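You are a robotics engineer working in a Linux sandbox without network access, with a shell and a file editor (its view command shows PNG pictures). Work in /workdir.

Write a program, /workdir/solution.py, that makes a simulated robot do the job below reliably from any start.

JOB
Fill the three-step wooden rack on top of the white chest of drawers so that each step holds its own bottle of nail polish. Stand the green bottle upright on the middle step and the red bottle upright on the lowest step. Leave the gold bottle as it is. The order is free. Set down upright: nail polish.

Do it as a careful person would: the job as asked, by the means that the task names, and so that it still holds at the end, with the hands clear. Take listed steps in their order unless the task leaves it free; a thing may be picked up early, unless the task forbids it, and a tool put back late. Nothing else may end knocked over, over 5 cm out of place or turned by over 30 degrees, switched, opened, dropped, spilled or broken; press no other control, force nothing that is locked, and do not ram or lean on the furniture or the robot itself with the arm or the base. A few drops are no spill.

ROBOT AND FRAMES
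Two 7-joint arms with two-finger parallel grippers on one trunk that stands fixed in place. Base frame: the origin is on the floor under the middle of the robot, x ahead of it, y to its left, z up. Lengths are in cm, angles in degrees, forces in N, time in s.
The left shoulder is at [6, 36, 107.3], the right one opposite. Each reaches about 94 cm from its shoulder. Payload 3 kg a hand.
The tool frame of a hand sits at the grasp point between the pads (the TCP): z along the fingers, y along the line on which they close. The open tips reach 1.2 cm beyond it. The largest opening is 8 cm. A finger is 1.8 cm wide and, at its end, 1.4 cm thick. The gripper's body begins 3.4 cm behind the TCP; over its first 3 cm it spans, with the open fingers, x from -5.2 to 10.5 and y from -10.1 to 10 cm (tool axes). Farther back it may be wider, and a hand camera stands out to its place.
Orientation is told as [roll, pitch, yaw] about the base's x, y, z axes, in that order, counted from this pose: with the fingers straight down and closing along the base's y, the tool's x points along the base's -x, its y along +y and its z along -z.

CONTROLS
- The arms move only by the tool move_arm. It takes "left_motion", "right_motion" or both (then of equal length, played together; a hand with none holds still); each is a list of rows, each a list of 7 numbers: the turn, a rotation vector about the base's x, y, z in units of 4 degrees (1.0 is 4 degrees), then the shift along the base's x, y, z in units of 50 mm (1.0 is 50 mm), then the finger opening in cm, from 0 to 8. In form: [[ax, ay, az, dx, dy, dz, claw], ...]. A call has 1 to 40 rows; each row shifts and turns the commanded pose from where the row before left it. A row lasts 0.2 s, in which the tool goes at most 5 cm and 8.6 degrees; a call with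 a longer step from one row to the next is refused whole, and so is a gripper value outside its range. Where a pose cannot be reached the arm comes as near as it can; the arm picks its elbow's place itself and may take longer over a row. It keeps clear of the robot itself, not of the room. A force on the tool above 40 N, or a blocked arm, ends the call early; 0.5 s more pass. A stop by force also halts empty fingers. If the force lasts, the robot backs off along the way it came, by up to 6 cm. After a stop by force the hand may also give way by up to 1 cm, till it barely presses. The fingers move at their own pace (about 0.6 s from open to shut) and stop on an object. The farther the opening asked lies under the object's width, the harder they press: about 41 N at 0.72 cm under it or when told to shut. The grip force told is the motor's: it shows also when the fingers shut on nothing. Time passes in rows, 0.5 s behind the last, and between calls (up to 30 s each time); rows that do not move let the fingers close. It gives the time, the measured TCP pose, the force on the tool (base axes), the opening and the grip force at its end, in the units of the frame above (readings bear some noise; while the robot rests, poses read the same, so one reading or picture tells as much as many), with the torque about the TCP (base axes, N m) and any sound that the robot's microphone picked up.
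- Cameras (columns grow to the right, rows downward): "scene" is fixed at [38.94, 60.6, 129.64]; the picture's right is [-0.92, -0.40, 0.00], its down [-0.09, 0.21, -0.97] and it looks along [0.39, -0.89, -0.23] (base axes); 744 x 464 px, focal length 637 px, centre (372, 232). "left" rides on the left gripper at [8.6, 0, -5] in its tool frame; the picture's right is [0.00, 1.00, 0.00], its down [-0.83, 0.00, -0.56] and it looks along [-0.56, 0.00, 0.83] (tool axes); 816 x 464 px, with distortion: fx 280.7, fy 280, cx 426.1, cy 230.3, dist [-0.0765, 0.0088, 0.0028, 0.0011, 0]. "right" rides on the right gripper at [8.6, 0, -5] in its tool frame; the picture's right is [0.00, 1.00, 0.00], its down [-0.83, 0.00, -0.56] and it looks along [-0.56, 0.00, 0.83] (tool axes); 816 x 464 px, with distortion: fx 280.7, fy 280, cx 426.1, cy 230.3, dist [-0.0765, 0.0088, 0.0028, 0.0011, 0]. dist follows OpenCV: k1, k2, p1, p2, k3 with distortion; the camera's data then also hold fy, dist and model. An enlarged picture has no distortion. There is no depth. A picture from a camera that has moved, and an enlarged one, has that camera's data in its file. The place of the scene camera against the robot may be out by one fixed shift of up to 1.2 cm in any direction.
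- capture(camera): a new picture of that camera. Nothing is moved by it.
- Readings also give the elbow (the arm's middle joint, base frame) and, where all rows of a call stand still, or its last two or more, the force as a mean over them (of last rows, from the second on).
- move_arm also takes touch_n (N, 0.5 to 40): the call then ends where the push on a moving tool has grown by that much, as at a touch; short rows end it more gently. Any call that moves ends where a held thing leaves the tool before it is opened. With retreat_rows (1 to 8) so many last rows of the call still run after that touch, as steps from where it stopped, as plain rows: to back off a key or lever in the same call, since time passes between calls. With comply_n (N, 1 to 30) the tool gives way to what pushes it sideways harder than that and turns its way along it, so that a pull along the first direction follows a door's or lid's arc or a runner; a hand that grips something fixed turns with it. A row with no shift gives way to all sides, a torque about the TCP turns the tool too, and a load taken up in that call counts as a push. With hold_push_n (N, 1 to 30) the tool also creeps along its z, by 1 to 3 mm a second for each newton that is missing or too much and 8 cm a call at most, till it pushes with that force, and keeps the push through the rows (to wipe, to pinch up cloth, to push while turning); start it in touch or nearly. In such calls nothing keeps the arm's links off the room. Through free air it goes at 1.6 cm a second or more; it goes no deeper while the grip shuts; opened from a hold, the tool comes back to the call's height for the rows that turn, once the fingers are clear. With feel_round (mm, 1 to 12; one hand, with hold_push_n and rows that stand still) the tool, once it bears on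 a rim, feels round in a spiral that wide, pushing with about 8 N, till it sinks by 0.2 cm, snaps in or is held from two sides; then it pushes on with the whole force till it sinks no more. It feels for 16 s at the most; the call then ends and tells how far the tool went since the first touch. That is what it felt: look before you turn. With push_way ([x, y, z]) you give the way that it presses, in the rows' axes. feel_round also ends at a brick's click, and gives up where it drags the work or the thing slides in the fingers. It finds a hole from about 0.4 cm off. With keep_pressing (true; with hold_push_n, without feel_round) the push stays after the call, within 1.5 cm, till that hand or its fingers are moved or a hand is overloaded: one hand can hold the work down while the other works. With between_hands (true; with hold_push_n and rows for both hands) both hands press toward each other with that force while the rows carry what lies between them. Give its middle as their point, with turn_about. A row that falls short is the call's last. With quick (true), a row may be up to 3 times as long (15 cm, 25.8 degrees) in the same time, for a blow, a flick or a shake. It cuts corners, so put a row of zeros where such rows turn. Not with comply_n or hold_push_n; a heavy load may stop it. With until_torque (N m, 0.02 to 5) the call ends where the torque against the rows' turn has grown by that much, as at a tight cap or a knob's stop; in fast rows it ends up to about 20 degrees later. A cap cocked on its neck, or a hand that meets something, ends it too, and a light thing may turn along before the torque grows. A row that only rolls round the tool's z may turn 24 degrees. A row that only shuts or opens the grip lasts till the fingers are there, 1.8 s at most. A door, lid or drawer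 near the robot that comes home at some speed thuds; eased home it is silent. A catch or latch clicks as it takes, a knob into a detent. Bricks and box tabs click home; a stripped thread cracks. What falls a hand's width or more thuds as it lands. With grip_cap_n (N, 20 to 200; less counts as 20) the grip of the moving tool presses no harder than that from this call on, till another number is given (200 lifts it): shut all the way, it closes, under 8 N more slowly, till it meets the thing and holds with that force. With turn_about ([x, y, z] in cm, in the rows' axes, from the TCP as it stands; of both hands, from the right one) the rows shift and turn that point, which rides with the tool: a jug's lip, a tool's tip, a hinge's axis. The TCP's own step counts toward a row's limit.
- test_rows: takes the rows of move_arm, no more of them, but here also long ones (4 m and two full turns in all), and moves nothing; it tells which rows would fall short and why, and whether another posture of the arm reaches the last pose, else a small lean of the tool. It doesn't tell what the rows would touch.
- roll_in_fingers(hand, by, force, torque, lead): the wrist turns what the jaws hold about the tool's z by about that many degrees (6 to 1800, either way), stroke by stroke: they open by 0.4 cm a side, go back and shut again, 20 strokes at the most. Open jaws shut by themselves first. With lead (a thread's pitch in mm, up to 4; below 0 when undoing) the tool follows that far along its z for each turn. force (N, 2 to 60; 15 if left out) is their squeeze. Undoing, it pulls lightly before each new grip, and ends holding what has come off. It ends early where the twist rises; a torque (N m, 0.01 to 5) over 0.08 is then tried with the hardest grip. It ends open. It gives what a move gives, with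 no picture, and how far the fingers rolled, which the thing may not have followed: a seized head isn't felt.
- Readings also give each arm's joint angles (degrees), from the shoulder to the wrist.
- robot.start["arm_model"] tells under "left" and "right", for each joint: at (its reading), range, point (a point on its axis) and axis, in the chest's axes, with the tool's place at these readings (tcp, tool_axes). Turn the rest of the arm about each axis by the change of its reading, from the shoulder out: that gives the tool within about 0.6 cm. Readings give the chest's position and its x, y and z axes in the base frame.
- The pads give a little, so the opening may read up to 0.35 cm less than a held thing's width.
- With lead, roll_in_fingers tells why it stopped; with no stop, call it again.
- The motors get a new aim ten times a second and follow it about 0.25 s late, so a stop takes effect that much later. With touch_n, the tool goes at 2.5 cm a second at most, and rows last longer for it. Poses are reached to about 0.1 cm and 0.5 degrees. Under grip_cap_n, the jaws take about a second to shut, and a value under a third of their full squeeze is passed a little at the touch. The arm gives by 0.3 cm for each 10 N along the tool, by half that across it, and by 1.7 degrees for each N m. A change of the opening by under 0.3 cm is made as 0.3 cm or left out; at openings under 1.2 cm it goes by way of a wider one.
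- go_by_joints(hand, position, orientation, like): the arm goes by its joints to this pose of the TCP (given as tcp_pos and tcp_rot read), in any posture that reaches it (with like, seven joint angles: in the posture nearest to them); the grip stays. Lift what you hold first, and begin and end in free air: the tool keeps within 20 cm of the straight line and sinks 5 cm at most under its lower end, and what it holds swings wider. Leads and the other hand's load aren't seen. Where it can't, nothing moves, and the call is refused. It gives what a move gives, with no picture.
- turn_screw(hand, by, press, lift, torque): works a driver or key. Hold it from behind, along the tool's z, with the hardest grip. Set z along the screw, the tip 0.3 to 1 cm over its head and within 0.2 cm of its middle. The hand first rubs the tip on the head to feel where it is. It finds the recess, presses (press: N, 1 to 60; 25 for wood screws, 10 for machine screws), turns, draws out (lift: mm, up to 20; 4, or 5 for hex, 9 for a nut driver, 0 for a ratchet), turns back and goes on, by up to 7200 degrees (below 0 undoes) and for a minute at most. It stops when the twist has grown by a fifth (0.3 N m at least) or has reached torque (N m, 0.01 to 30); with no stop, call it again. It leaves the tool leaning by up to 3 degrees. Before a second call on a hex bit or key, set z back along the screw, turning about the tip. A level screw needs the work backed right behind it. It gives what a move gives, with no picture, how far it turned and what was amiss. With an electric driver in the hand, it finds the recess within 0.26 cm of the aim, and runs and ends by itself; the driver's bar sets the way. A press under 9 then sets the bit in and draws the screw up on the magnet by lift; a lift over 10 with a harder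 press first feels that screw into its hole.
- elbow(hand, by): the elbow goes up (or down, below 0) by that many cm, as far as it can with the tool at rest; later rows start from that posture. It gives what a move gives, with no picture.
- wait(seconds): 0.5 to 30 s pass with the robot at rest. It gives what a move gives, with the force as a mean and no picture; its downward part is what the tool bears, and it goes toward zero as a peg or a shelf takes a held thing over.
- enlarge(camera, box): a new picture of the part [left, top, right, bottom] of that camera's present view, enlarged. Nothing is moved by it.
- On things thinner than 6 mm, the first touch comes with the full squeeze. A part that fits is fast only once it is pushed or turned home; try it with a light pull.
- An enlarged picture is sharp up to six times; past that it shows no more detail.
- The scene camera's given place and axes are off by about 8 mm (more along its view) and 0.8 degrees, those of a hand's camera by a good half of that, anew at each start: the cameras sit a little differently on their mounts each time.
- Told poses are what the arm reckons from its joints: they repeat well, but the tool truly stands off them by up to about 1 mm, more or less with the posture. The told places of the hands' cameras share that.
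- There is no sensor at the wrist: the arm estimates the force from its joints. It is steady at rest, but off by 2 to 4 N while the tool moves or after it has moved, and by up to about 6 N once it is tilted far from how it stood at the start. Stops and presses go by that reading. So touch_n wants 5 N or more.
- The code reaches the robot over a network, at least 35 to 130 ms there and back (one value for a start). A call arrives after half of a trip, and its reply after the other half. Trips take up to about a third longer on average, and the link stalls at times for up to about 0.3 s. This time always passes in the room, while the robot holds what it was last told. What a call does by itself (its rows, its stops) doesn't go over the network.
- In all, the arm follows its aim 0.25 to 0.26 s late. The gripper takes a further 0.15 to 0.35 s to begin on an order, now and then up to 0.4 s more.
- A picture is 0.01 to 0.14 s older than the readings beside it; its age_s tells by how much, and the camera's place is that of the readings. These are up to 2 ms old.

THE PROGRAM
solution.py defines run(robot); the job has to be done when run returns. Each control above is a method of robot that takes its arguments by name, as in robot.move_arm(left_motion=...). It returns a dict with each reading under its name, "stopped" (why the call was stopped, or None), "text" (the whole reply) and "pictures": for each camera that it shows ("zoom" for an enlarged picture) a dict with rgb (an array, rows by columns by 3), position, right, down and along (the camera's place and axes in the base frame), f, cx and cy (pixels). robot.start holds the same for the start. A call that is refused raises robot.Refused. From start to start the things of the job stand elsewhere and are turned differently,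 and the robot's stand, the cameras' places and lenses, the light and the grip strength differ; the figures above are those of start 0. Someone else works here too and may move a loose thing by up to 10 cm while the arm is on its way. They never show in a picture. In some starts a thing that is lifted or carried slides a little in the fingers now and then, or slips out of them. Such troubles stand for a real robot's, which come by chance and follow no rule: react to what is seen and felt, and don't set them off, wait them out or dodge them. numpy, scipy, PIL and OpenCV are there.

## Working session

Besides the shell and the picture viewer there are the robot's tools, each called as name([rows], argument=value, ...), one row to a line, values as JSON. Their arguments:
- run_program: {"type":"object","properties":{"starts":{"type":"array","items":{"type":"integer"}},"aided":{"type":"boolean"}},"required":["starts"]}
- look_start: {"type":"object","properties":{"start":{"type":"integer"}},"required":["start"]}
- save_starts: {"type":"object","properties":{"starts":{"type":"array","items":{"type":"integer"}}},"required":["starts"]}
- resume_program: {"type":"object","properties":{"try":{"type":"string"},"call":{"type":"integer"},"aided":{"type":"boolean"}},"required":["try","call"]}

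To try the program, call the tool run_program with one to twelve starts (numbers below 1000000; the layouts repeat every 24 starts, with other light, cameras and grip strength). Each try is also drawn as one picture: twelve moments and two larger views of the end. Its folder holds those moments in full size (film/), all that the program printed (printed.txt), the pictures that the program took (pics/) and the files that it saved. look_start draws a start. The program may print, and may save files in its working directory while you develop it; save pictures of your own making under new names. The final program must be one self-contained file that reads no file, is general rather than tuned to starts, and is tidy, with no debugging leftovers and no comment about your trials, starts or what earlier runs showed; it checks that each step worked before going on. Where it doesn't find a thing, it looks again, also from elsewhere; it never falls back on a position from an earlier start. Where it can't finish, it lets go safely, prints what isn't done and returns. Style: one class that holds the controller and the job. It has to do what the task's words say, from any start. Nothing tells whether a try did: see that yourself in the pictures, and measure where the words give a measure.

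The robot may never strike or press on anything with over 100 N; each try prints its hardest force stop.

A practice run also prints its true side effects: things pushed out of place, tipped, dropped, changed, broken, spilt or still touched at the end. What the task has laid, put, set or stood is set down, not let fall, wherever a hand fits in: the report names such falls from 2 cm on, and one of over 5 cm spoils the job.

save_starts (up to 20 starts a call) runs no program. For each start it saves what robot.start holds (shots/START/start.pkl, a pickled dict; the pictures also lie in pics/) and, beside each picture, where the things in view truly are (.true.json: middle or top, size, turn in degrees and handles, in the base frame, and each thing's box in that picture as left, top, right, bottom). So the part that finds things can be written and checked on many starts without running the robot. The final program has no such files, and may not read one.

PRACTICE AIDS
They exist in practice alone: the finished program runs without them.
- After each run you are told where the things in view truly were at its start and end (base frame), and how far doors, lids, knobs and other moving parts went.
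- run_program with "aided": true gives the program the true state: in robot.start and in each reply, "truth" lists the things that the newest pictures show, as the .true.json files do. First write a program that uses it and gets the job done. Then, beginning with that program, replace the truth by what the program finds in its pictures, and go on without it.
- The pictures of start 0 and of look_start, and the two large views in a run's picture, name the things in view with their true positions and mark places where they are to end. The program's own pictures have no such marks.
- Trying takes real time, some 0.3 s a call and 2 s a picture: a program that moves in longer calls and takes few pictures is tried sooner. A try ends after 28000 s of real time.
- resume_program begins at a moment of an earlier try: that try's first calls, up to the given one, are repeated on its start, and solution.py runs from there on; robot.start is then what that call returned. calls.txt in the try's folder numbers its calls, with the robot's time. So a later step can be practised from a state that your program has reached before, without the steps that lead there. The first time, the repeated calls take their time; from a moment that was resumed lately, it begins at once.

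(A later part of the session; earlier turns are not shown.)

```bash
cd /workdir/dev; wc -l core.py; cat core.py | sed -n 1,420p
```

```text
968 core.py
"""Stands the green nail polish on the middle step of the rack and the red one on its lowest step.

Lengths are in cm and angles in degrees. A pose is a pair (position, rotation matrix). A bottle
is the middle of its foot and the direction of its axis, and a grip is a bottle in the tool frame.
The rack's frame has its origin under the rack's middle, x towards the top step, y along the steps.
"""

from collections import Counter
from itertools import islice, product
from types import SimpleNamespace

import cv2
import numpy as np
from scipy.optimize import least_squares
from scipy.spatial import cKDTree
from scipy.spatial.transform import Rotation

X, Y, Z = np.eye(3)
UP = Z
FINGERS_DOWN = np.diag([-1.0, 1.0, -1.0])
HANDS = ("right", "left")

# The chest's top counts as level -1, the steps as levels 0 to 2.
CHEST = -1
GOALS = {"green": 1, "red": 0}
LEVEL_NAMES = {0: "lowest", 1: "middle"}
LEVEL_Z = {CHEST: 0.0, 0: 1.2, 1: 4.7, 2: 8.2}
LANE_X = {CHEST: -10.2, 0: -4.8, 1: 0.2, 2: 5.2}
RACK_HALF_LENGTH, RACK_HALF_DEPTH, STEP_DEPTH = 15.0, 7.5, 5.0
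LIP_DEPTH, LIP_HEIGHT = 0.4, 0.6
ROOM_BEHIND, ROOM_ASIDE = 10.5, 50.0

# The bottle's parts as cylinders: radius, lower end, upper end.
GLASS, POLISH, CAP = (1.4, 0.0, 3.6), (1.17, 0.8, 1.9), (0.8, 3.6, 6.8)
CAP_TOP_RADIUS, BOTTLE_HEIGHT, GRIP_HEIGHT = 0.765, 6.8, 5.0

# The hand as boxes in the tool frame, with the spacing of their sample points. The y of the
# finger's boxes and of the pad's outline, as the hand's camera sees it, counts from the pad's face.
HAND_BOXES = (((-2.3, -10.1, -6.4), (2.3, 10.1, -3.4), 2.0), ((-3.2, -10.4, -13), (3.2, 10.4, -6.4), 2.5),
              ((-5.2, -2.5, -11), (-3.0, 2.5, -5.0), 2.5), ((7.3, -2.2, -7.7), (10.5, 2.2, -4.2), 2.0),
              ((-7.0, -7.0, -30), (7.0, 7.0, -13), 3.5))
FINGER_BOXES = (((-0.95, 0.0, -1.0), (0.95, 1.45, 1.2), 0.8), ((-1.05, 0.6, -3.4), (1.05, 2.6, -1.0), 1.2))
PAD_OUTLINE = np.array([[1.07, 0.1, 0.76], [1.07, 0.9, 0.76], [1.07, 0.9, -0.77],
                        [1.07, 0.77, -0.77], [-0.63, 0.77, -0.77], [-0.63, 0.1, -0.77]])
WRIST_RADIUS = 7.5

# Angles between the fingers and a bottle's axis, best first; above 0 the camera is at the cap's side.
STANDING_SLANTS = (30, 38, 22, 46, 52, 12, 58)
LYING_SLANTS = (-40, 65, -65, 90, -90, 110, -110)

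CARRY_GAP = 1.3
TRAVEL_HEIGHT, SURVEY_HEIGHT = 20.0, 26.0
VIEWPOINTS = ((-23, -3, 45), (-12, 0, 35), (-23, -14, 42), (-23, 10, 42), (-30, 0, 28), (-6, -12, 35))
NEAR_VIEWPOINT = (-11, 0, 15)
SURVEY_SPOTS = ((-1, 0, 5), (-19, 0, 0))
PURPOSES = ((True, "goal"), (False, "stand"), (False, "lay"), (True, "stand"))
MOST_ATTEMPTS, MOST_DETOURS = 24, 4

# The least matches between model and picture that count as seen.
RACK_SEEN, PADS_SEEN = 0.2, 0.15
BOTTLE_SEEN, POLISH_SEEN, BOTTLE_HELD = 0.25, 0.04, 0.12


class PolishRackJob:
    """Finds the rack and the bottles, plans each transfer and carries it out under watch."""

    def __init__(self, robot):
        self.robot = robot
        self.reading = robot.start
        self.random = np.random.default_rng(0)
        self.arms = {hand: self.measure_arm(hand) for hand in HANDS}
        self.casts = {camera: np.median(self.chroma(self.log_colours(picture)), axis=(0, 1))
                      for camera, picture in robot.start["pictures"].items()}
        self.profile = self.rack_profile()
        self.hand_points = np.vstack([self.sampled(*box) for box in HAND_BOXES])
        self.finger_points = np.vstack([self.sampled(*box) for box in FINGER_BOXES])
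        self.hand = None
        self.opening = 8.0
        self.rack = None
        self.bottles = {}
        self.colour = None
        self.held = None
        self.firm_x = LANE_X[CHEST]
        self.setbacks = Counter()

    # ------------------------------------------------------------------ geometry

    @staticmethod
    def unit(vector):
        return vector / np.maximum(np.linalg.norm(vector, axis=-1, keepdims=True), 1e-9)

    @staticmethod
    def turn(rotation_vector):
        return Rotation.from_rotvec(rotation_vector, degrees=True).as_matrix()

    @staticmethod
    def angle(first, second):
        sine = np.linalg.norm(np.cross(first, second), axis=-1)
        return np.degrees(np.arctan2(sine, (first * second).sum(axis=-1)))

    @staticmethod
    def angle_about(axis, first, second):
        sine = (np.cross(first, second) * axis).sum(axis=-1)
        return np.degrees(np.arctan2(sine, (first * second).sum(axis=-1)))

    def square_to(self, vector, axis):
        return self.unit(vector - (vector * axis).sum(axis=-1, keepdims=True) * axis)

    def frame(self, axis, direction):
        axis, direction = np.broadcast_arrays(axis, self.square_to(direction, axis))
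        return np.stack([axis, direction, np.cross(axis, direction)], axis=-1)

    @staticmethod
    def heading(degrees):
        radians = np.radians(degrees)
        return np.stack([np.cos(radians), np.sin(radians), 0 * radians], axis=-1)

    @staticmethod
    def sampled(low, high, spacing):
        """Points that fill a box."""
        ticks = [np.linspace(a, b, int(np.ceil((b - a) / spacing)) + 1) for a, b in zip(low, high)]
        return np.array(list(product(*ticks)))

    @staticmethod
    def rack_profile():
        """The corners (x, z) of the rack's cross-section."""
        corners = [(RACK_HALF_DEPTH, LEVEL_Z[2]), (RACK_HALF_DEPTH, 0.0), (-RACK_HALF_DEPTH, 0.0)]
        for level in range(3):
            x, z = level * STEP_DEPTH - RACK_HALF_DEPTH, LEVEL_Z[level]
            corners += [(x, z + LIP_HEIGHT), (x + LIP_DEPTH, z + LIP_HEIGHT), (x + LIP_DEPTH, z)]
            if level < 2:
                corners.append((x + STEP_DEPTH, z))
        return np.array(corners)

    @staticmethod
    def placed(points, racks):
        """Points of the rack's frame in the base frame, for each rack place (x, y, z, yaw)."""
        yaw = np.radians(racks[:, 3:])
        x, y, z = points.T
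        return racks[:, None, :3] + np.stack([x * np.cos(yaw) - y * np.sin(yaw),
                                              x * np.sin(yaw) + y * np.cos(yaw), z + 0 * yaw], -1)

    def from_rack(self, point):
        return self.rack[:3] + self.turn(UP * self.rack[3]) @ np.asarray(point, float)

    def to_rack(self, points):
        return (points - self.rack[:3]) @ self.turn(UP * self.rack[3])

    def level_under(self, point):
        x, y, _ = self.to_rack(point)
        if abs(x) >= RACK_HALF_DEPTH or abs(y) >= RACK_HALF_LENGTH:
            return CHEST
        return int((x + RACK_HALF_DEPTH) // STEP_DEPTH)

    def ground_under(self, point):
        return np.array([point[0], point[1], self.rack[2] + LEVEL_Z[self.level_under(point)]])

    @staticmethod
    def bottle(foot, axis=UP):
        return SimpleNamespace(foot=foot, axis=axis, upright=axis[2] > 0.95)

    @staticmethod
    def along(bottle, height):
        return bottle.foot + height * bottle.axis

    # ------------------------------------------------------------------ pictures

    @staticmethod
    def log_colours(picture):
        return np.log(cv2.GaussianBlur(picture["rgb"].astype(np.float32), (0, 0), 1.0) + 6.0)

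    @staticmethod
    def chroma(logs):
        return logs[..., :2] - logs[..., 1:]

    def view(self, picture, camera):
        """A picture as maps of how dark, wooden, red and green it is, with its camera's place."""
        logs = self.log_colours(picture)
        chroma = self.chroma(logs) - self.casts[camera]
        warm, yellow = chroma[..., 0], chroma[..., 1]
        dark, wood = -logs.mean(axis=2) / 0.7, np.clip(np.minimum(warm / 0.15, yellow / 0.28), 0, 1.2)
        maps = {"dark": dark, "wood": wood, "cap": dark - 0.7 * wood,
                "red": np.clip((warm - 1.5 * np.abs(yellow + 0.03)) / 0.35, 0, 1.3),
                "green": np.clip(np.minimum(-warm / 0.22, yellow / 0.08 + 0.2), 0, 1.3)}
        eye = np.array(picture["position"])
        axes = np.array([picture["right"], picture["down"], picture["along"]])
        if camera in HANDS:
            eye, axes = self.camera_place(camera)
        return SimpleNamespace(maps={name: np.float32(image) for name, image in maps.items()},
                               eye=eye, axes=axes, f=picture["f"],
                               centre=np.array([picture["cx"], picture["cy"]]))

    def camera_place(self, hand):
        position, rotation = self.pose(hand)
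        arm = self.arms[hand]
        return position + rotation @ arm.eye, arm.eye_axes @ rotation.T

    def look(self, camera=None, at=None, radius=0.0):
        """A new picture: the whole view, or enlarged to so many cm around a point."""
        camera = camera or self.hand
        lens = self.robot.start["pictures"][camera]
        size = np.array(lens["rgb"].shape[1::-1], float)
        corner, box = np.zeros(2), size
        if at is not None:
            eye, axes = self.camera_place(camera)
            local = axes @ (at - eye)
            scale = lens["f"] / max(local[2], 1.0)
            box = size * np.clip(2 * radius * scale / size[1], 0.25, 1.0)
            middle = local[:2] * scale + [lens["cx"], lens["cy"]]
            corner = np.clip(middle - box / 2, 0, size - box)
        reply = self.robot.enlarge(camera=camera, box=[int(v) for v in (*corner, *(corner + box))])
        return self.view(reply["pictures"]["zoom"], camera)

    @staticmethod
    def project(view, points):
        local = (points - view.eye) @ view.axes.T
        depth = np.maximum(local[..., 2:], 0.5)
        return local[..., :2] / depth * view.f + view.centre, depth

    @staticmethod
    def ray(view, pixel):
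        return np.append((pixel - view.centre) / view.f, 1.0) @ view.axes

    @staticmethod
    def blobs(view, name, least_area):
        """The pixels of each patch of a colour, the largest first."""
        mask = cv2.morphologyEx(np.uint8(view.maps[name] > 0.5), cv2.MORPH_CLOSE, np.ones((3, 3)))
        count, labels, stats, _ = cv2.connectedComponentsWithStats(mask)
        order = sorted(range(1, count), key=lambda i: -stats[i, cv2.CC_STAT_AREA])
        return [np.argwhere(labels == i)[:, ::-1] for i in order[:8]
                if stats[i, cv2.CC_STAT_AREA] >= least_area]

    def contrast(self, view, name, outlines, reach):
        """For each closed outline, how much higher a map is just inside it than just outside."""
        pixels, depth = self.project(view, outlines)
        following = np.roll(pixels, -1, axis=1)
        middle, side = (pixels + following) / 2, following - pixels
        length = np.linalg.norm(side, axis=2)
        area = (pixels[..., 0] * following[..., 1] - pixels[..., 1] * following[..., 0]).sum(axis=1)
        outward = self.unit(side[..., ::-1] * [1, -1]) * np.sign(area)[:, None, None]
        step = outward * np.maximum(reach * view.f / depth, 1.6)
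        inner, outer = (cv2.remap(view.maps[name], np.float32(spot), None, cv2.INTER_LINEAR,
                                  borderValue=np.nan) for spot in (middle - step, middle + step))
        return (np.nan_to_num(np.tanh(inner - outer)) * length).sum(axis=1) / (length.sum(axis=1) + 1e-9)

    def climb(self, score, size, reach, tries=160, rounds=18):
        """Searches coarse to fine for the parameters, each of spread 1, with the best score."""
        mean, spread = np.zeros(size), np.eye(size)
        for index in range(rounds):
            trials = self.random.multivariate_normal(mean, spread, tries)
            trials[0] = mean
            scores = score(trials, reach * 0.75 ** index) - 0.002 * (trials ** 2).sum(axis=1)
            best = trials[np.argsort(-scores)[:18]]
            spread = 0.35 * spread + 0.65 * (best - mean).T @ (best - mean) / len(best)
            mean = best.mean(axis=0)
        return mean

    @staticmethod
    def subdivided(corners, spacing):
        """Points along the sides of a closed polygon."""
        return np.vstack([np.linspace(a, b, int(np.linalg.norm(b - a) / spacing) + 1, endpoint=False)
                          for a, b in zip(corners, np.roll(corners, -1, axis=0))])

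    # ------------------------------------------------------------------ finding things

    def fit_pads(self):
        """Corrects the told place of the hand's camera by where it sees the finger pads, if it does."""
        arm = self.arms[self.hand]
        position, rotation = self.pose()
        view = self.look(at=position, radius=3.8)
        pad = self.subdivided(PAD_OUTLINE, 0.1) + [0, self.width() / 2, 0]
        pads = [pad, pad * [1, -1, 1]]
        roll_axis = arm.eye_axes[2]

        def score(trials, reach):
            turns = self.turn(np.outer(0.4 * trials[:, 3], roll_axis))
            moved = [arm.eye + (p - arm.eye - 0.5 * trials[:, None, :3]) @ turns for p in pads]
            return sum(self.contrast(view, "dark", position + p @ rotation.T, reach) for p in moved) / 2

        best = self.climb(score, 4, 0.4, tries=600, rounds=22)
        seen = score(best[None], 0.04)[0] > PADS_SEEN
        if seen:
            arm.eye = arm.eye + 0.5 * best[:3]
            arm.eye_axes = arm.eye_axes @ self.turn(0.4 * best[3] * roll_axis).T
        return seen

    def fit_camera_aim(self, views, pivots):
        """Turns the hand's camera about the fingers till views from afar and nearby agree on the rack."""
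        arm = self.arms[self.hand]
        outlines = [self.rack_outline(view, self.rack) for view in views]

        def score(trials, reach):
            total = 0.0
            for view, pivot, outline in zip(views, pivots, outlines):
                points = self.placed(outline, self.rack + 0.5 * trials[:, :4]) - pivot
                turns = self.turn(0.5 * trials[:, 4:] @ view.axes[:2])
                total += self.contrast(view, "wood", pivot + points @ turns, reach)
            return total

        best = self.climb(score, 6, 0.8, tries=200, rounds=28)
        seen = score(best[None], 0.2)[0] > RACK_SEEN * len(views)
        if seen:
            turn = self.turn(0.5 * best[4:] @ arm.eye_axes[:2])
            arm.eye, arm.eye_axes = turn @ arm.eye, arm.eye_axes @ turn.T
            self.rack = self.rack + 0.5 * best[:4]
        return seen

    def rack_ends(self):
        return [np.insert(self.profile, 1, y, axis=1) for y in (-RACK_HALF_LENGTH, RACK_HALF_LENGTH)]

    def rack_outline(self, view, rack):
        """The points of the rack's edges that make up its outline in a view, in order."""
        near, far = self.rack_ends()
        faces = [near, far] + [np.array([near[i - 1], near[i], far[i], far[i - 1]]) for i in range(len(near))]
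        edges = np.vstack([self.subdivided(face, 0.2) for face in faces])

        def pixels(points):
            return self.project(view, self.placed(points, rack[None])[0])[0]

        spots = pixels(edges)
        low, scale = spots.min(axis=0), 800 / np.ptp(spots, axis=0).max()
        canvas = np.zeros((810, 810), np.uint8)
        for face in faces:
            cv2.fillPoly(canvas, [np.int32(np.round((pixels(face) - low) * scale + 5))], 1)
        border = max(cv2.findContours(canvas, cv2.RETR_EXTERNAL, cv2.CHAIN_APPROX_NONE)[0], key=len)
        return edges[cKDTree((spots - low) * scale + 5).query(border[::10, 0])[1]]

    def fit_rack(self, view, rack, spread):
        """The rack's place near a guess that best matches the wood in a view, and the match."""
        spread = np.array(spread, float)
        outline = self.rack_outline(view, rack)

        def score(trials, reach):
            return self.contrast(view, "wood", self.placed(outline, rack + trials * spread), reach)

        best = self.climb(score, 4, spread[0], tries=120)
        return rack + best * spread, score(best[None], 0.2)[0]

    def guess_racks(self, view, blob):
        """Rack places whose extent in the picture is most like that of a patch of wood."""
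        corners = np.vstack(self.rack_ends())
        directions = self.heading(np.arange(0, 360, 15)).T[:2]
        extent = (blob @ directions).max(axis=0)
        middle = view.eye + self.ray(view, blob.mean(axis=0)) * view.f * np.sqrt(380 / len(blob))

        def misfit(rack):
            pixels = self.project(view, self.placed(corners, rack[None])[0])[0]
            return (pixels @ directions).max(axis=0) - extent

        fits = [least_squares(misfit, np.append(middle - 4 * UP, yaw), loss="soft_l1", f_scale=2, max_nfev=25)
                for yaw in (-60, 0, 60)]
        return [fit.x for fit in sorted(fits, key=lambda fit: fit.cost)[:2]]

    def find_rack(self, view):
        """Looks for the rack anywhere in a view; keeps its place if it is seen."""
        guesses = [guess for blob in self.blobs(view, "wood", 1500)[:3] for guess in self.guess_racks(view, blob)
                   if 30 < guess[0] < 120 and abs(guess[1]) < 80 and 50 < guess[2] < 120]
        fits = [self.fit_rack(view, guess, (0.7, 0.7, 0.7, 1.5)) for guess in guesses]
        rack, match = max(fits, key=lambda fit: fit[1], default=(None, 0.0))
        if match > RACK_SEEN:
            height_known = self.hand is not None and self.arms[self.hand].calibrated
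            if height_known:
                rack[2] = self.rack[2]
            self.rack = self.fit_rack(view, rack, (0.3, 0.3, 0.0 if height_known else 0.3, 0.4))[0]
        return match > RACK_SEEN

    def confirm_rack(self):
        """Refines the rack's place from close by; tells whether it still stands where it stood."""
        rack, match = self.fit_rack(self.look(), self.rack, (0.3, 0.3, 0.0, 0.5))
        unmoved = match > RACK_SEEN and np.abs(self.to_rack(rack[:3])).max() < 1.2
        if unmoved:
            self.rack = rack
        return unmoved

    def bottle_match(self, view, colour, feet, axes, reach):
        """How well bottles with these feet and axes match a view: in shape, and in the polish's colour."""
        sweep, rungs = np.linspace(-1, 1, 15), np.linspace(0, 1, 7)[1:-1]
        eye_height = ((view.eye - feet) * axes).sum(axis=1, keepdims=True)
        aside = view.eye - feet - eye_height * axes
        frame = self.frame(axes, aside).transpose(0, 2, 1)

        def points(radius, angles, heights):
            angles, heights = np.broadcast_arrays(angles + 0 * eye_height, heights)
            return feet[:, None] + np.stack([heights, radius * np.cos(angles), radius * np.sin(angles)], -1) @ frame

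        def outline(radius, low, high):
            edge = np.arccos(radius / np.maximum(np.linalg.norm(aside, axis=1, keepdims=True), radius))
            near, far = edge * sweep, np.pi + (np.pi - edge) * sweep
            return np.hstack([points(radius, np.where(eye_height > low, near, -far), low),
                              points(radius, edge, low + (high - low) * rungs),
                              points(radius, np.where(eye_height > high, far, -near), high),
                              points(radius, -edge, high + (low - high) * rungs)])

        top = points(CAP_TOP_RADIUS, np.linspace(0, 2 * np.pi, 32, endpoint=False), CAP[2])
        # Seen from one end, the cap's glossy side mirrors its surroundings and only its top is dark.
        sideways = np.clip((self.angle(axes[0], view.eye - feet[0]) - 22) / 30, 0, 1)
        shape = (0.55 * sideways * self.contrast(view, "cap", outline(*CAP), reach)
                 + 0.55 * (1 - sideways) * self.contrast(view, "cap", top, reach)
                 - 0.2 * self.contrast(view, "wood", outline(*GLASS), reach))
        return np.array([shape, 0.45 * self.contrast(view, colour, outline(*POLISH), max(reach, 0.12))])

    def fit_bottle(self, view, colour, guess, pivot, shifts, leans, tries=160):
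        """The bottle near a guess that best matches a view, with the match and the polish's share of it.

        Shifts are the directions in which it may be moved and leans the axes about which it may
        be turned at the pivot, each as long as its spread.
        """
        shifts, leans = np.reshape(shifts, (-1, 3)), np.reshape(leans, (-1, 3))

        def bottles(trials):
            turns = self.turn(trials[:, len(shifts):] @ leans)
            feet = guess.foot + trials[:, :len(shifts)] @ shifts - pivot
            return pivot + (turns @ feet[..., None])[..., 0], turns @ guess.axis

        def score(trials, reach):
            return self.bottle_match(view, colour, *bottles(trials), reach).sum(axis=0)

        feet, axes = bottles(self.climb(score, len(shifts) + len(leans), 0.35, tries)[None])
        shape, polish = self.bottle_match(view, colour, feet, axes, 0.1)[:, 0]
        return SimpleNamespace(bottle=self.bottle(feet[0], axes[0]), match=shape + polish, polish=polish)
```

```bash
cd /workdir/dev; cat wrap.py build.py rep.py data.py showlog.py ov.py ed.py; ls; ls ../runs
```

```text
# ---------------------------------------------------------------- development wrapper
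import pickle, time, json
np.set_printoptions(precision=2, suppress=True, linewidth=200)
OPT = __OPT__


class Proxy:
    def __init__(s, robot):
        s.r = robot; s.start = robot.start; s.Refused = robot.Refused; s.log = []; s.truth = robot.start.get('truth', []); s.job = None; s.n = 0
        s.ey = 0

    def __getattr__(s, name):
        def call(**kw):
            s.n += 1
            try:
                r = getattr(s.r, name)(**kw)
            except s.Refused as e:
                say('REFUSED', name, str(e)[:150]); raise
            if r.get('pictures'):
                s.truth = r.get('truth', [])
                J = s.job
                import sys
                f = sys._getframe(2); tag = f.f_code.co_name
                if tag.startswith('<'): tag = f.f_back.f_code.co_name
                p = dict(r['pictures']['zoom']); p['rgb'] = cv2.imencode('.png', p['rgb'])[1]
                h = kw['camera']
                s.log.append(dict(tag=tag, n=s.n, pic=p, hand=h, colour=J.colour, truth=s.truth, rack=None if J.rack is None else J.rack.copy(),
                                  held=None if J.held is None else dict(vars(J.held)), bottles={c: dict(vars(b)) for c, b in J.bottles.items()},
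                                  eye=(J.arms[h].eye.copy(), J.arms[h].eye_axes.copy()),
                                  state={k: v for k, v in J.reading.items() if k not in ('pictures', 'truth', 'text', 'arm_model')}))
            else:
                if 'right_elbow' in r: s.ey = max(s.ey, -r['right_elbow'][1], r['left_elbow'][1])
                st = r.get('stopped')
                if st and 'as much as was asked' not in st: say('STOP', name, st[:70])
                t = r['text']
                for w in ('heard', 'sound', 'thud'):
                    if w in t: say('SOUND', t[max(0, t.index(w) - 20):t.index(w) + 50].replace('\n', ' ')); break
            return r
        return call


LINES = []
def say(*a, v=0):
    line = ' '.join(str(x) for x in a)
    LINES.append(line)
    if v <= OPT.get('v', 0): print(line)


class Dev(PolishRackJob):
    def true_err(s, b):
        T = s.robot.truth; c = s.along(b, 2.35)
        bs = [t for t in T if t['name'] == 'nail polish bottle']
        if not bs: return ''
        t = min(bs, key=lambda t: np.linalg.norm(t['centre'] - c))
        return f"err {c - t['centre']} tilt {t['tilt']}/{s.angle(b.axis, UP):.0f}"

    def rack_err(s):
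        m = [t for t in s.robot.truth if 'middle' in t['name']]
        if m: s.true_rack = np.array([m[0]['top'][0] - 0.2, m[0]['top'][1], m[0]['top'][2] - 4.7, 0])
        return s.rack - s.true_rack if hasattr(s, 'true_rack') else s.rack

    def survey(s):
        r = super().survey()
        say('survey', f"#{s.robot.n} t{s.reading['time']:.0f}", s.hand, s.arms[s.hand].calibrated, s.rack_err(), *[f"{c} {s.to_rack(b.foot).round(1)} {'' if b.upright else b.axis} m{s.matches.get(c, 0)} {s.true_err(b)};" for c, b in s.bottles.items()], v=1)
        if len(s.bottles) < 2: say('MISSING', list(s.bottles))
        return r

    matches = {}
    def find_bottle(s, views, colour, expected):
        b = super().find_bottle(views, colour, expected)
        if b: s.matches[colour] = max((s.bottle_match(v, colour, b.foot[None], b.axis[None], 0.1)[:, 0] for v in views), key=sum)
        return b

    def plan(s):
        p = super().plan()
        if p: say('plan', s.colour, p.hand, 'rank', p.rank, 'from', s.to_rack(p.pick.bottle.foot).round(1), '' if p.pick.bottle.upright else f'LYING {p.pick.bottle.axis}', 'to', s.to_rack(p.place.bottle.foot).round(1), '' if p.place.bottle.upright else 'LAY', f'cost {p.cost:.1f}')
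        return p

    def reach_for(s, plan):
        b = super().reach_for(plan)
        say('  reach', b and s.true_err(b), s.reading[s.hand + '_joint angles'], v=1 if b else 0)
        return b

    def grasp(s, grip, bottle):
        r = super().grasp(grip, bottle)
        say('  grasp', r, s.width(), s.true_err(s.held_at(s.held, s.pose())) + ' seen ' + s.true_err(s.held_at(s.held.seen, s.pose())) if r else '', v=1 if r else 0)
        return r

    def check_grip(s):
        old = s.held_at(s.held, s.pose())
        r = super().check_grip()
        if s.held:
            b = s.held_at(s.held, s.pose())
            say('  check', f'#{s.robot.n}', r, 'w', s.width(), s.to_rack(b.foot).round(1), 'd', b.foot - old.foot, s.true_err(b), v=2 if r else 0)
        else: say('  LOST at', f'#{s.robot.n}', s.to_rack(old.foot).round(1))
        return r

    def calibrate(s):
        super().calibrate(); say('cal', s.hand, s.arms[s.hand].calibrated, s.rack_err())

    def nearest_place(s):
        p = super().nearest_place(); say('  nearest', p and s.to_rack(p.bottle.foot).round(1)); return p

    def confirm_rack(s):
        r = super().confirm_rack(); say('  confirm', r, s.rack_err(), v=1 if r else 0); return r

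    def lower(s):
        r = super().lower(); say('  lower', r, f'gap {s.foot_gap():.2f}', s.to_rack(s.held_at(s.held, s.pose()).foot), s.reading[s.hand + '_joint angles'], v=1 if r else 0); return r

    def move(s, pose, step=3.0, **o):
        r = super().move(pose, step, **o)
        if not r and o.get('touch_n', 99) > 8: say('  MOVE failed', f'#{s.robot.n}', s.pose()[0] - pose[0], s.reading['stopped'], s.reading[s.hand + '_joint angles'])
        return r

    def swing_to(s, hand, pose):
        r = super().swing_to(hand, pose)
        if not r: say('  SWING failed', hand, pose[0])
        return r

__EXTRA__

def run(robot):
    P = Proxy(robot); J = Dev(P); P.job = J; t = time.process_time()
    try: J.run()
    finally:
        say(f"calls {P.n} time {J.reading['time']:.0f} cpu {time.process_time() - t:.0f} elbow {P.ey:.0f}")
        open('lines.txt', 'w').write('\n'.join(LINES) + '\n')
        pickle.dump((dict(robot.start), P.log), open('log.pkl', 'wb'))
import sys
s=open('/workdir/dev/core.py').read()
if sys.argv[1]!='final':
    opt=sys.argv[2] if len(sys.argv)>2 else '{}'
    extra=open('/workdir/dev/'+sys.argv[3]).read() if len(sys.argv)>3 else ''
    s=s[:s.index('def run(robot)')]+open('/workdir/dev/wrap.py').read().replace('__OPT__',opt).replace('__EXTRA__',extra)
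open('/workdir/solution.py','w').write(s)
compile(s,'solution.py','exec')
import sys,glob,re
for d in sorted(glob.glob(f'/workdir/runs/{sys.argv[1]}*')):
    print('==',d.split('/')[-1])
    try: ls=open(d+'/lines.txt').read().splitlines()
    except Exception as e: print(e); continue
    for l in ls:
        if len(sys.argv)>2 or not(re.match(r'survey|  (check #\d+|grasp|confirm|lower) True|  reach err',l)): print(re.sub(r'(?<=\S) +',' ',l)[:170])
import pickle,numpy as np,glob,cv2
from types import SimpleNamespace as NS
import core
np.set_printoptions(precision=2,suppress=True,linewidth=200)
def load(run):
    st,L=pickle.load(open(f'/workdir/runs/{run}/log.pkl','rb'))
    J=core.PolishRackJob(NS(start=st))
    for r in L: r['pic']=dict(r['pic'],rgb=cv2.imdecode(r['pic']['rgb'],1))
    m=[t for r in [st]+L for t in r.get('truth',[]) if 'middle' in t['name']]
    if m: m=m[0]['top']; J.true_rack=np.array([m[0]-0.2,m[1],92.,0.])
    return J,L
def view(J,r,keep=False):
    J.reading=r['state']; J.hand=r['hand']; J.colour=r['colour']
    if not keep:
        a=J.arms[J.hand]; a.eye,a.eye_axes=r['eye']; J.rack=None if r['rack'] is None else r['rack'].copy()
    J.held=r['held'] and NS(**r['held']); J.bottles={c:NS(**b) for c,b in r['bottles'].items()}
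    v=J.view(r['pic'],J.hand); v.rgb=r['pic']['rgb']; return v
def truebottle(r,near):
    bs=[t for t in r['truth'] if t['name']=='nail polish bottle']; cs=[t for t in r['truth'] if t['name']=='polish brush cap']
    if not bs: return None
    b=min(bs,key=lambda t:np.linalg.norm(np.array(t['centre'])-near)); c=np.array(b['centre'])
    u=core.UP
    if b['tilt']>4 and cs:
        k=min(cs,key=lambda t:np.linalg.norm(np.array(t['centre'])-c)); u=np.array(k['centre'])-c; u/=np.linalg.norm(u)
    return core.PolishRackJob.bottle(c-2.35*u,u)
import sys
from data import *
from mont import mont
J,L=load(sys.argv[1])
if len(sys.argv)==2: print([(i,r['n'],r['tag'][:8]) for i,r in enumerate(L)]); sys.exit()
idx=[int(a) for a in sys.argv[4:]] or range(len(L))
mont([L[i]['pic']['rgb'][:,:,::-1].copy() for i in idx],int(sys.argv[2]),'/workdir/pics/a.png',int(sys.argv[3]) or None,[f"{i} #{L[i]['n']} {L[i]['tag']}" for i in idx])
from data import *
from mont import mont
def draw(J,v,im,b,col,parts=(core.GLASS,core.POLISH,core.CAP)):
    F=J.frame(b.axis,np.array([.3,.5,.1])); a=np.linspace(0,2*np.pi,40)
    for r,lo,hi in parts:
        for h in(lo,hi):
            P=b.foot+np.c_[h+0*a,r*np.cos(a),r*np.sin(a)]@F.T
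            cv2.polylines(im,[np.int32(J.project(v,P)[0]*8)],True,col,1,cv2.LINE_AA,3)
def bright(v): return np.ascontiguousarray(np.clip(v.rgb[:,:,::-1]*(170/np.percentile(v.rgb,90)),0,255).astype(np.uint8))
if __name__=='__main__':
    import sys
    ims=[];lab=[]
    for a in sys.argv[2:]:
        run,ns=a.split(':'); J,L=load(run)
        for n in ns.split(','):
            r=[r for r in L if r['n']==int(n)][0]; v=view(J,r); im=bright(v); b=truebottle(r,J.pose()[0])
            if sys.argv[1]=='1': draw(J,v,im,b,(0,255,255))
            ims.append(im[:,180:636]); lab.append(f'{n} w{J.width()} t{J.angle(b.axis,core.UP):.0f} {(b.foot-J.pose()[0]).round(1)}')
    mont(ims,4,'/workdir/pics/a.png',None,lab)
class Ed:
    def __init__(s,f='core.py'): s.f=f; s.t=open(f).read()
    def __call__(s,a,b):
        assert s.t.count(a)==1,(s.t.count(a),a); s.t=s.t.replace(a,b); open(s.f,'w').write(s.t)
    def between(s,a,b,new):
        i=s.t.index(a); j=s.t.index(b,i); s.t=s.t[:i]+new+s.t[j:]; open(s.f,'w').write(s.t)
base.py
build.py
cam.py
collect1.py
collect2.py
core.py
core_v0.py
data.py
ed.py
kin.py
mont.py
mounts.pkl
ov.py
rep.py
showlog.py
t_all.py
t_bias.py
t_cal.py
t_held.py
t_model.py
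t_mount.py
t_pad.py
t_pad2.py
t_plan.py
wrap.py
002_start0
003_start1
003_start3
003_start5
003_start8
004_start2
004_start3
004_start6
004_start8
005_start4
006_start0
007_start0
007_start3
007_start6
007_start8
008_start10
008_start11
008_start3
008_start8
```

```bash
cd /workdir/dev; sed -n 420,700p core.py
```

```text
        return SimpleNamespace(bottle=self.bottle(feet[0], axes[0]), match=shape + polish, polish=polish)

    def refit_resting(self, view, colour, guess):
        """Fits a bottle that stands or lies on the same support as the guess."""
        leans = () if guess.upright else 9 * UP
        return self.fit_bottle(view, colour, guess, self.along(guess, 4.0), [0.5 * X, 0.5 * Y], leans)

    def resting_guesses(self, view, colour):
        """For each patch of a colour, bottles that stand or lie there on the chest or on a step."""
        least_area = 0.3 * (view.f / (view.eye[2] - self.rack[2])) ** 2
        axes = self.heading(np.arange(0, 360, 10))
        for blob, (level, height) in product(self.blobs(view, colour, least_area), LEVEL_Z.items()):
            ray = self.ray(view, blob.mean(axis=0))
            polish = view.eye + ray * (self.rack[2] + height + GLASS[0] - view.eye[2]) / min(ray[2], -0.05)
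            nearby = {self.level_under(spot) for spot in polish + 0.8 * axes[::9]}
            if level in nearby and np.all(np.abs(self.to_rack(polish)[:2]) < (36, 27)):
                feet = polish - 1.1 * axes
                best = np.argmax(self.bottle_match(view, colour, feet, axes, 0.3).sum(axis=0))
                yield self.bottle(polish - GLASS[0] * UP)
                yield self.bottle(feet[best], axes[best])

    def find_bottle(self, views, colour, expected):
        """The bottle of a colour, where it is expected or anywhere else, if one of the views shows it."""
        fits = [self.refit_resting(view, colour, guess) for view in views
                for guess in [*expected, *self.resting_guesses(view, colour)]]
        fits = [fit for fit in fits if fit.match > BOTTLE_SEEN and fit.polish > POLISH_SEEN]
        return max(fits, key=lambda fit: fit.match).bottle if fits else None

    def see_between_fingers(self, guess):
        """The fit of the bottle that should now be between the fingers."""
        position, rotation = self.pose()
        view = self.look(at=self.along(guess, 4.0), radius=4.2)
        return self.fit_bottle(view, self.colour, guess, position, 0.2 * np.eye(3), 1.5 * rotation[:, 1])

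    def see_slip(self, before):
        """The fit of the held bottle: as it hung before, unless slid or tilted matches clearly better."""
        position, rotation = self.pose()
        side = rotation[:, 1]
        view = self.look(at=self.along(before, 4.0), radius=4.2)
        slid = self.bottle(before.foot - UP, before.axis)
        fits = [self.fit_bottle(view, self.colour, guess, position, np.array([UP, np.cross(side, UP), side]) * spreads,
                                lean * side, tries)
                for guess, spreads, lean, tries in ((before, 0.03, 0.3, 60),
                                                    (slid, [[0.7], [0.03], [0.03]], 2.0, 200),
                                                    (slid, [[0.7], [0.3], [0.03]], 15.0, 400))]
        return fits[np.argmax([fit.match + favour for fit, favour in zip(fits, (0.06, 0.03, 0.0))])]

    # ------------------------------------------------------------------ the arms

    def measure_arm(self, hand):
        """The lengths of an arm's links and the told place of its camera in the tool frame."""
        start = self.robot.start
        model, picture = start["arm_model"][hand], start["pictures"][hand]
        shoulder, elbow, wrist = (np.array(model["point"][i]) for i in (0, 3, 4))
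        tool_z, to_tool = np.array(model["tool_axes"][2]), np.array(model["tcp"]) - wrist
        kink = self.angle(wrist - elbow, np.array(model["axis"][4]))
        position, rotation = self.pose(hand)
        return SimpleNamespace(
            shoulder=shoulder @ np.array(start["chest axes"]) + start["chest position"],
            upper=np.linalg.norm(elbow - shoulder), fore=np.linalg.norm(wrist - elbow),
            kink=min(kink, 180 - kink), tool=to_tool @ tool_z,
            offset=np.linalg.norm(np.cross(to_tool, tool_z)), twists=model["range"][6],
            sense=np.sign(model["axis"][6] @ tool_z), calibrated=False,
            eye=(picture["position"] - position) @ rotation,
            eye_axes=np.array([picture["right"], picture["down"], picture["along"]]) @ rotation)

    def pose(self, hand=None):
        hand = hand or self.hand
        turn = Rotation.from_euler("xyz", self.reading[f"{hand}_tcp_rot"], degrees=True)
        return np.array(self.reading[f"{hand}_tcp_pos"]), turn.as_matrix() @ FINGERS_DOWN

    def width(self):
        return self.reading[f"{self.hand}_grip_width"]

    def posture(self, hand, pose):
        """How an arm, kept in one plane, stands at poses, and the strain (infinite out of reach)."""
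        arm, (position, rotation) = self.arms[hand], pose
        tool_z = rotation[..., 2]
        outward = self.square_to(position - arm.shoulder, tool_z)
        wrist = position - arm.tool * tool_z - arm.offset * outward
        span, line = np.linalg.norm(wrist - arm.shoulder, axis=-1), self.unit(wrist - arm.shoulder)
        cosine = (span ** 2 + arm.fore ** 2 - arm.upper ** 2) / (2 * span * arm.fore)
        bend = self.angle(line, tool_z) - np.degrees(np.arccos(np.clip(cosine, -1, 1))) - arm.kink
        lean = self.angle(self.square_to(tool_z, line), self.square_to(-UP, line))
        low, high = arm.twists
        twist = low + (arm.sense * self.angle_about(tool_z, -outward, rotation[..., 0]) - low) % 360
        spare, leeway = arm.upper + arm.fore - span, np.minimum(twist - low, high - twist)
        strain = (3 * np.maximum(2.5 - spare, 0) + np.maximum(5 - bend, 0) / 10 + (lean / 25) ** 2
                  + np.maximum(45 - leeway, 0) / 10)
        reachable = (spare > 0.25) & (bend > -24) & (lean < 70) & (leeway > 6)
        return SimpleNamespace(strain=np.where(reachable, strain, np.inf), wrist=wrist, bend=bend, twist=twist)

    def between(self, hand, first, second, step, turn_step):
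        """Poses in even steps to the second pose, rolling the way that the last joint allows."""
        (start, begin), (goal, end) = first, second
        swing = self.unit(np.cross(begin[:, 2], end[:, 2])) * self.angle(begin[:, 2], end[:, 2])
        roll = self.angle_about(end[:, 2], self.turn(swing) @ begin[:, 0], end[:, 0])
        twist = self.arms[hand].sense * (self.posture(hand, second).twist - self.posture(hand, first).twist)
        if abs(roll) > 60:
            roll += 360 * np.round((twist - roll) / 360)
        count = max(np.linalg.norm(goal - start) / step, np.hypot(np.linalg.norm(swing), roll) / turn_step)
        return [(start + share * (goal - start), self.turn(share * swing) @ begin @ self.turn(share * roll * Z))
                for share in np.linspace(0, 1, int(count) + 2)[1:]]

    def play(self, rows, **options):
        """Plays rows of turn and shift on the working hand; tells whether they ran to their end."""
        rows = [[*map(float, row), self.opening] for row in rows]
        for first in range(0, len(rows), 40):
            self.reading = self.robot.move_arm(**{f"{self.hand}_motion": rows[first:first + 40]}, **options)
            if self.reading["stopped"]:
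                return False
        return True

    def move(self, pose, step=3.0, **options):
        """Moves the tool straight to a pose; tells whether it got there unhindered."""
        for _ in range(2):
            poses = [self.pose(), *self.between(self.hand, self.pose(), pose, step, 2 * step)]
            rows = [[*Rotation.from_matrix(end @ begin.T).as_rotvec(degrees=True) / 4, *(goal - start) / 5]
                    for (start, begin), (goal, end) in zip(poses, poses[1:])]
            if not self.play(rows, **options):
                return False
            if np.linalg.norm(self.pose()[0] - pose[0]) < 0.3:
                return True
        return False

    def shift(self, offset, **options):
        position, rotation = self.pose()
        return self.move((position + offset, rotation), **options)

    def set_fingers(self, opening):
        self.opening = opening
        self.play(np.zeros((4, 6)))

    def rise(self):
        """Takes the empty hand up to where it may swing freely."""
        missing = self.rack[2] + TRAVEL_HEIGHT - self.pose()[0][2]
        if missing > 1:
            self.shift(missing * UP - 0.15 * missing * self.pose()[1][:, 2] * [1, 1, 0])

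    def swing_to(self, hand, pose):
        """Takes a hand to a pose in free air, with the elbow up; tells whether it got there."""
        arm, posture = self.arms[hand], self.posture(hand, pose)
        azimuth = self.angle_about(UP, X, (posture.wrist - arm.shoulder) * [1, 1, 0])
        like = [float(angle) for angle in (arm.sense * azimuth, 15, 0, 105, 0, posture.bend, posture.twist)]
        orientation = Rotation.from_matrix(pose[1] @ FINGERS_DOWN).as_euler("xyz", degrees=True)
        try:
            self.reading = self.robot.go_by_joints(hand=hand, position=pose[0].tolist(),
                                                   orientation=orientation.tolist(), like=like)
        except self.robot.Refused:
            return False
        return np.linalg.norm(self.pose(hand)[0] - pose[0]) < 1.5

    def use(self, hand):
        """Makes a hand the working one and parks the other before its own shoulder."""
        if hand != self.hand:
            if self.hand:
                self.rise()
            other = HANDS[1 - HANDS.index(hand)]
            self.swing_to(other, (self.arms[other].shoulder + [40, 0, 21], FINGERS_DOWN))
            self.hand, self.opening = hand, 8.0

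    def facing(self, position, tilt, aside=0.0):
        """A pose of the working hand with its camera up, tilted away from the shoulder."""
        azimuth = self.angle_about(UP, X, (position - self.arms[self.hand].shoulder) * [1, 1, 0])
        return position, self.turn(UP * (0.6 * azimuth + aside + 180)) @ self.turn(Y * tilt) @ FINGERS_DOWN

    # ------------------------------------------------------------------ planning

    def grips(self, bottle):
        """The ways to hold a bottle, best first: across its cap or, when it lies, from end to end."""
        depth = 0.0 if bottle.upright else 0.45
        for slant in STANDING_SLANTS if bottle.upright else LYING_SLANTS:
            axis = self.turn(-slant * Y) @ -Z
            yield SimpleNamespace(foot=depth * self.square_to(Z, axis) - GRIP_HEIGHT * axis, axis=axis,
                                  width=2 * CAP[0], opening=3.6)
        for axis in () if bottle.upright else (Y, -Y):
            yield SimpleNamespace(foot=depth * Z - BOTTLE_HEIGHT / 2 * axis, axis=axis,
                                  width=BOTTLE_HEIGHT, opening=8.0)

    def holding(self, grip, bottle, direction):
        """The poses that hold a bottle in a grip, with the fingers coming in along directions."""
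        rotation = self.frame(bottle.axis, direction) @ self.frame(grip.axis, Z).T
        return bottle.foot - rotation @ grip.foot, rotation

    def held_at(self, grip, pose):
        return self.bottle(pose[0] + pose[1] @ grip.foot, pose[1] @ grip.axis)

    @staticmethod
    def hovering(pose):
        return pose[0] - 3.0 * pose[1][:, 2] + 3.0 * UP, pose[1]

    def distances(self, points):
        """How far points are from the chest, the walls, the rack and the other bottles."""
        local = self.to_rack(points)
        gaps = [local[:, 2], ROOM_BEHIND - local[:, 0], ROOM_ASIDE - np.abs(local[:, 1])]
        blocks = [(LANE_X[2] - GLASS[0], RACK_HALF_DEPTH, LEVEL_Z[2] + BOTTLE_HEIGHT)]
        for level in range(3):
            front = level * STEP_DEPTH - RACK_HALF_DEPTH
            blocks += [(front, RACK_HALF_DEPTH, LEVEL_Z[level]), (front, front + LIP_DEPTH, LEVEL_Z[level] + LIP_HEIGHT)]
        for front, back, top in blocks:
            nearest = np.clip(local, (front, -RACK_HALF_LENGTH, 0), (back, RACK_HALF_LENGTH, top))
            gaps.append(np.linalg.norm(local - nearest, axis=1))
        for other in self.other_bottles():
            heights = np.clip((points - other.foot) @ other.axis, 0, BOTTLE_HEIGHT - GLASS[0])
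            gaps.append(np.linalg.norm(points - self.along(other, heights[:, None]), axis=1) - GLASS[0] - 0.6)
        return np.min(gaps, axis=0)

    def other_bottles(self):
        return [bottle for colour, bottle in self.bottles.items() if colour != self.colour]

    def room(self, hand, pose, opening):
        """The least room round a hand at a pose, beyond a margin that grows from the fingertips."""
        finger = self.finger_points + opening / 2 * Y
        points = np.vstack([self.hand_points, finger, finger * [1, -1, 1]])
        margins = 0.15 + 0.08 * np.linalg.norm(points * [1, 0.5, 1], axis=1)
        wrist_room = self.distances(self.posture(hand, pose).wrist[None])[0] - WRIST_RADIUS - 0.8
        return min((self.distances(pose[0] + points @ pose[1].T) - margins).min(), wrist_room)

    def stances(self, hand, grip, targets, most, favoured=None):
        """The best few ways for a hand to stand at one of some (bottle, cost) pairs with a grip."""
        options = []
        for bottle, cost in targets:
            leans = np.outer(np.arange(-45, 46, 15), bottle.axis)
            directions = self.heading(np.arange(0, 360, 5)) if bottle.upright else self.turn(leans) @ -UP
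            positions, rotations = self.holding(grip, bottle, directions)
            strains = self.posture(hand, (positions, rotations)).strain
            outward = bottle.foot - self.arms[hand].shoulder
            strains += 0.02 * self.angle(directions, outward) if favoured is None else 0.2 * self.angle(directions, favoured)
            options += [SimpleNamespace(cost=cost + strains[i], bottle=bottle, direction=directions[i],
                                        pose=(positions[i], rotations[i])) for i in np.flatnonzero(strains < np.inf)]
        clear = []
        for option in sorted(options, key=lambda option: option.cost)[:150]:
            room = self.room(hand, option.pose, grip.opening)
            if room > 0 and self.room(hand, self.hovering(option.pose), grip.opening) > 0:
                option.cost += 3 * max(0.6 - room, 0)
                clear.append(option)
            if len(clear) == most:
                break
        return clear

    def stairs(self, start, goal):
        """Places for an upright bottle's foot from start to goal, close above the chest and the steps."""
        first, last = self.level_under(start), self.level_under(goal)
        (x, y, z), (goal_x, goal_y, _) = self.to_rack(start), self.to_rack(goal)
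        corners = [(x, y, max(LEVEL_Z[first], z - CARRY_GAP))]
        if first == CHEST and x > LANE_X[CHEST]:
            corners.append((LANE_X[CHEST], y, corners[0][2]))
        for level in range(first, last, 1 if last > first else -1):
            following = level + (1 if last > first else -1)
            height = LEVEL_Z[max(level, following)]
            corners += [(LANE_X[level], goal_y, corners[-1][2]), (LANE_X[level], goal_y, height),
                        (LANE_X[following], goal_y, height)]
        corners.append((goal_x, goal_y, corners[-1][2]))
        corners.append((goal_x, goal_y, LEVEL_Z[last]))
        feet = [self.from_rack(corner) + CARRY_GAP * UP for corner in corners]
        return [foot for foot, following in zip(feet, feet[1:]) if np.linalg.norm(following - foot) > 0.8] + feet[-1:]

    def way(self, hand, grip, pose, place):
        """The poses that carry the bottle from a pose to just above its place."""
        bottle, end = self.held_at(grip, pose), self.holding(grip, place.bottle, place.direction)
        if bottle.upright and place.bottle.upright:
            feet = self.stairs(bottle.foot, place.bottle.foot)
            directions = [pose[1][:, 2]] + [place.direction] * (len(feet) - 1)
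            corners = [self.holding(grip, self.bottle(foot), direction) for foot, direction in zip(feet, directions)]
        else:
            height = max(pose[0][2], end[0][2]) + 2.5
            raised, above = (np.append(position[:2], height) for position in (pose[0], end[0]))
            corners = [(raised, pose[1]), (above, pose[1]), (above, end[1]), (end[0] + CARRY_GAP * UP, end[1])]
        return corners[:1] + [stop for first, second in zip(corners, corners[1:])
                              for stop in self.between(hand, first, second, 6.0, 50.0)]

    def is_free(self, hand, grip, way):
        """Whether the arm can follow a way without the hand or the bottle touching anything."""
        rim = GLASS[0] * self.heading(np.arange(0, 360, 30)) @ self.frame(grip.axis, Z)[:, [1, 2, 0]].T
        glass = np.vstack([self.along(grip, height) + rim for height in GLASS[1:]])
        poses = [pose for first, second in zip(way, way[1:]) for pose in self.between(hand, first, second, 1.5, 10.0)]
        postures = [self.posture(hand, pose) for pose in [way[0], *poses]]
        return (all(posture.strain < np.inf for posture in postures)
                and np.all(np.abs(np.diff([posture.twist for posture in postures])) < 45)
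                and all(self.room(hand, (position, rotation), grip.width) > 0
                        and self.distances(position + glass @ rotation.T).min() > 0.3 for position, rotation in poses))
```

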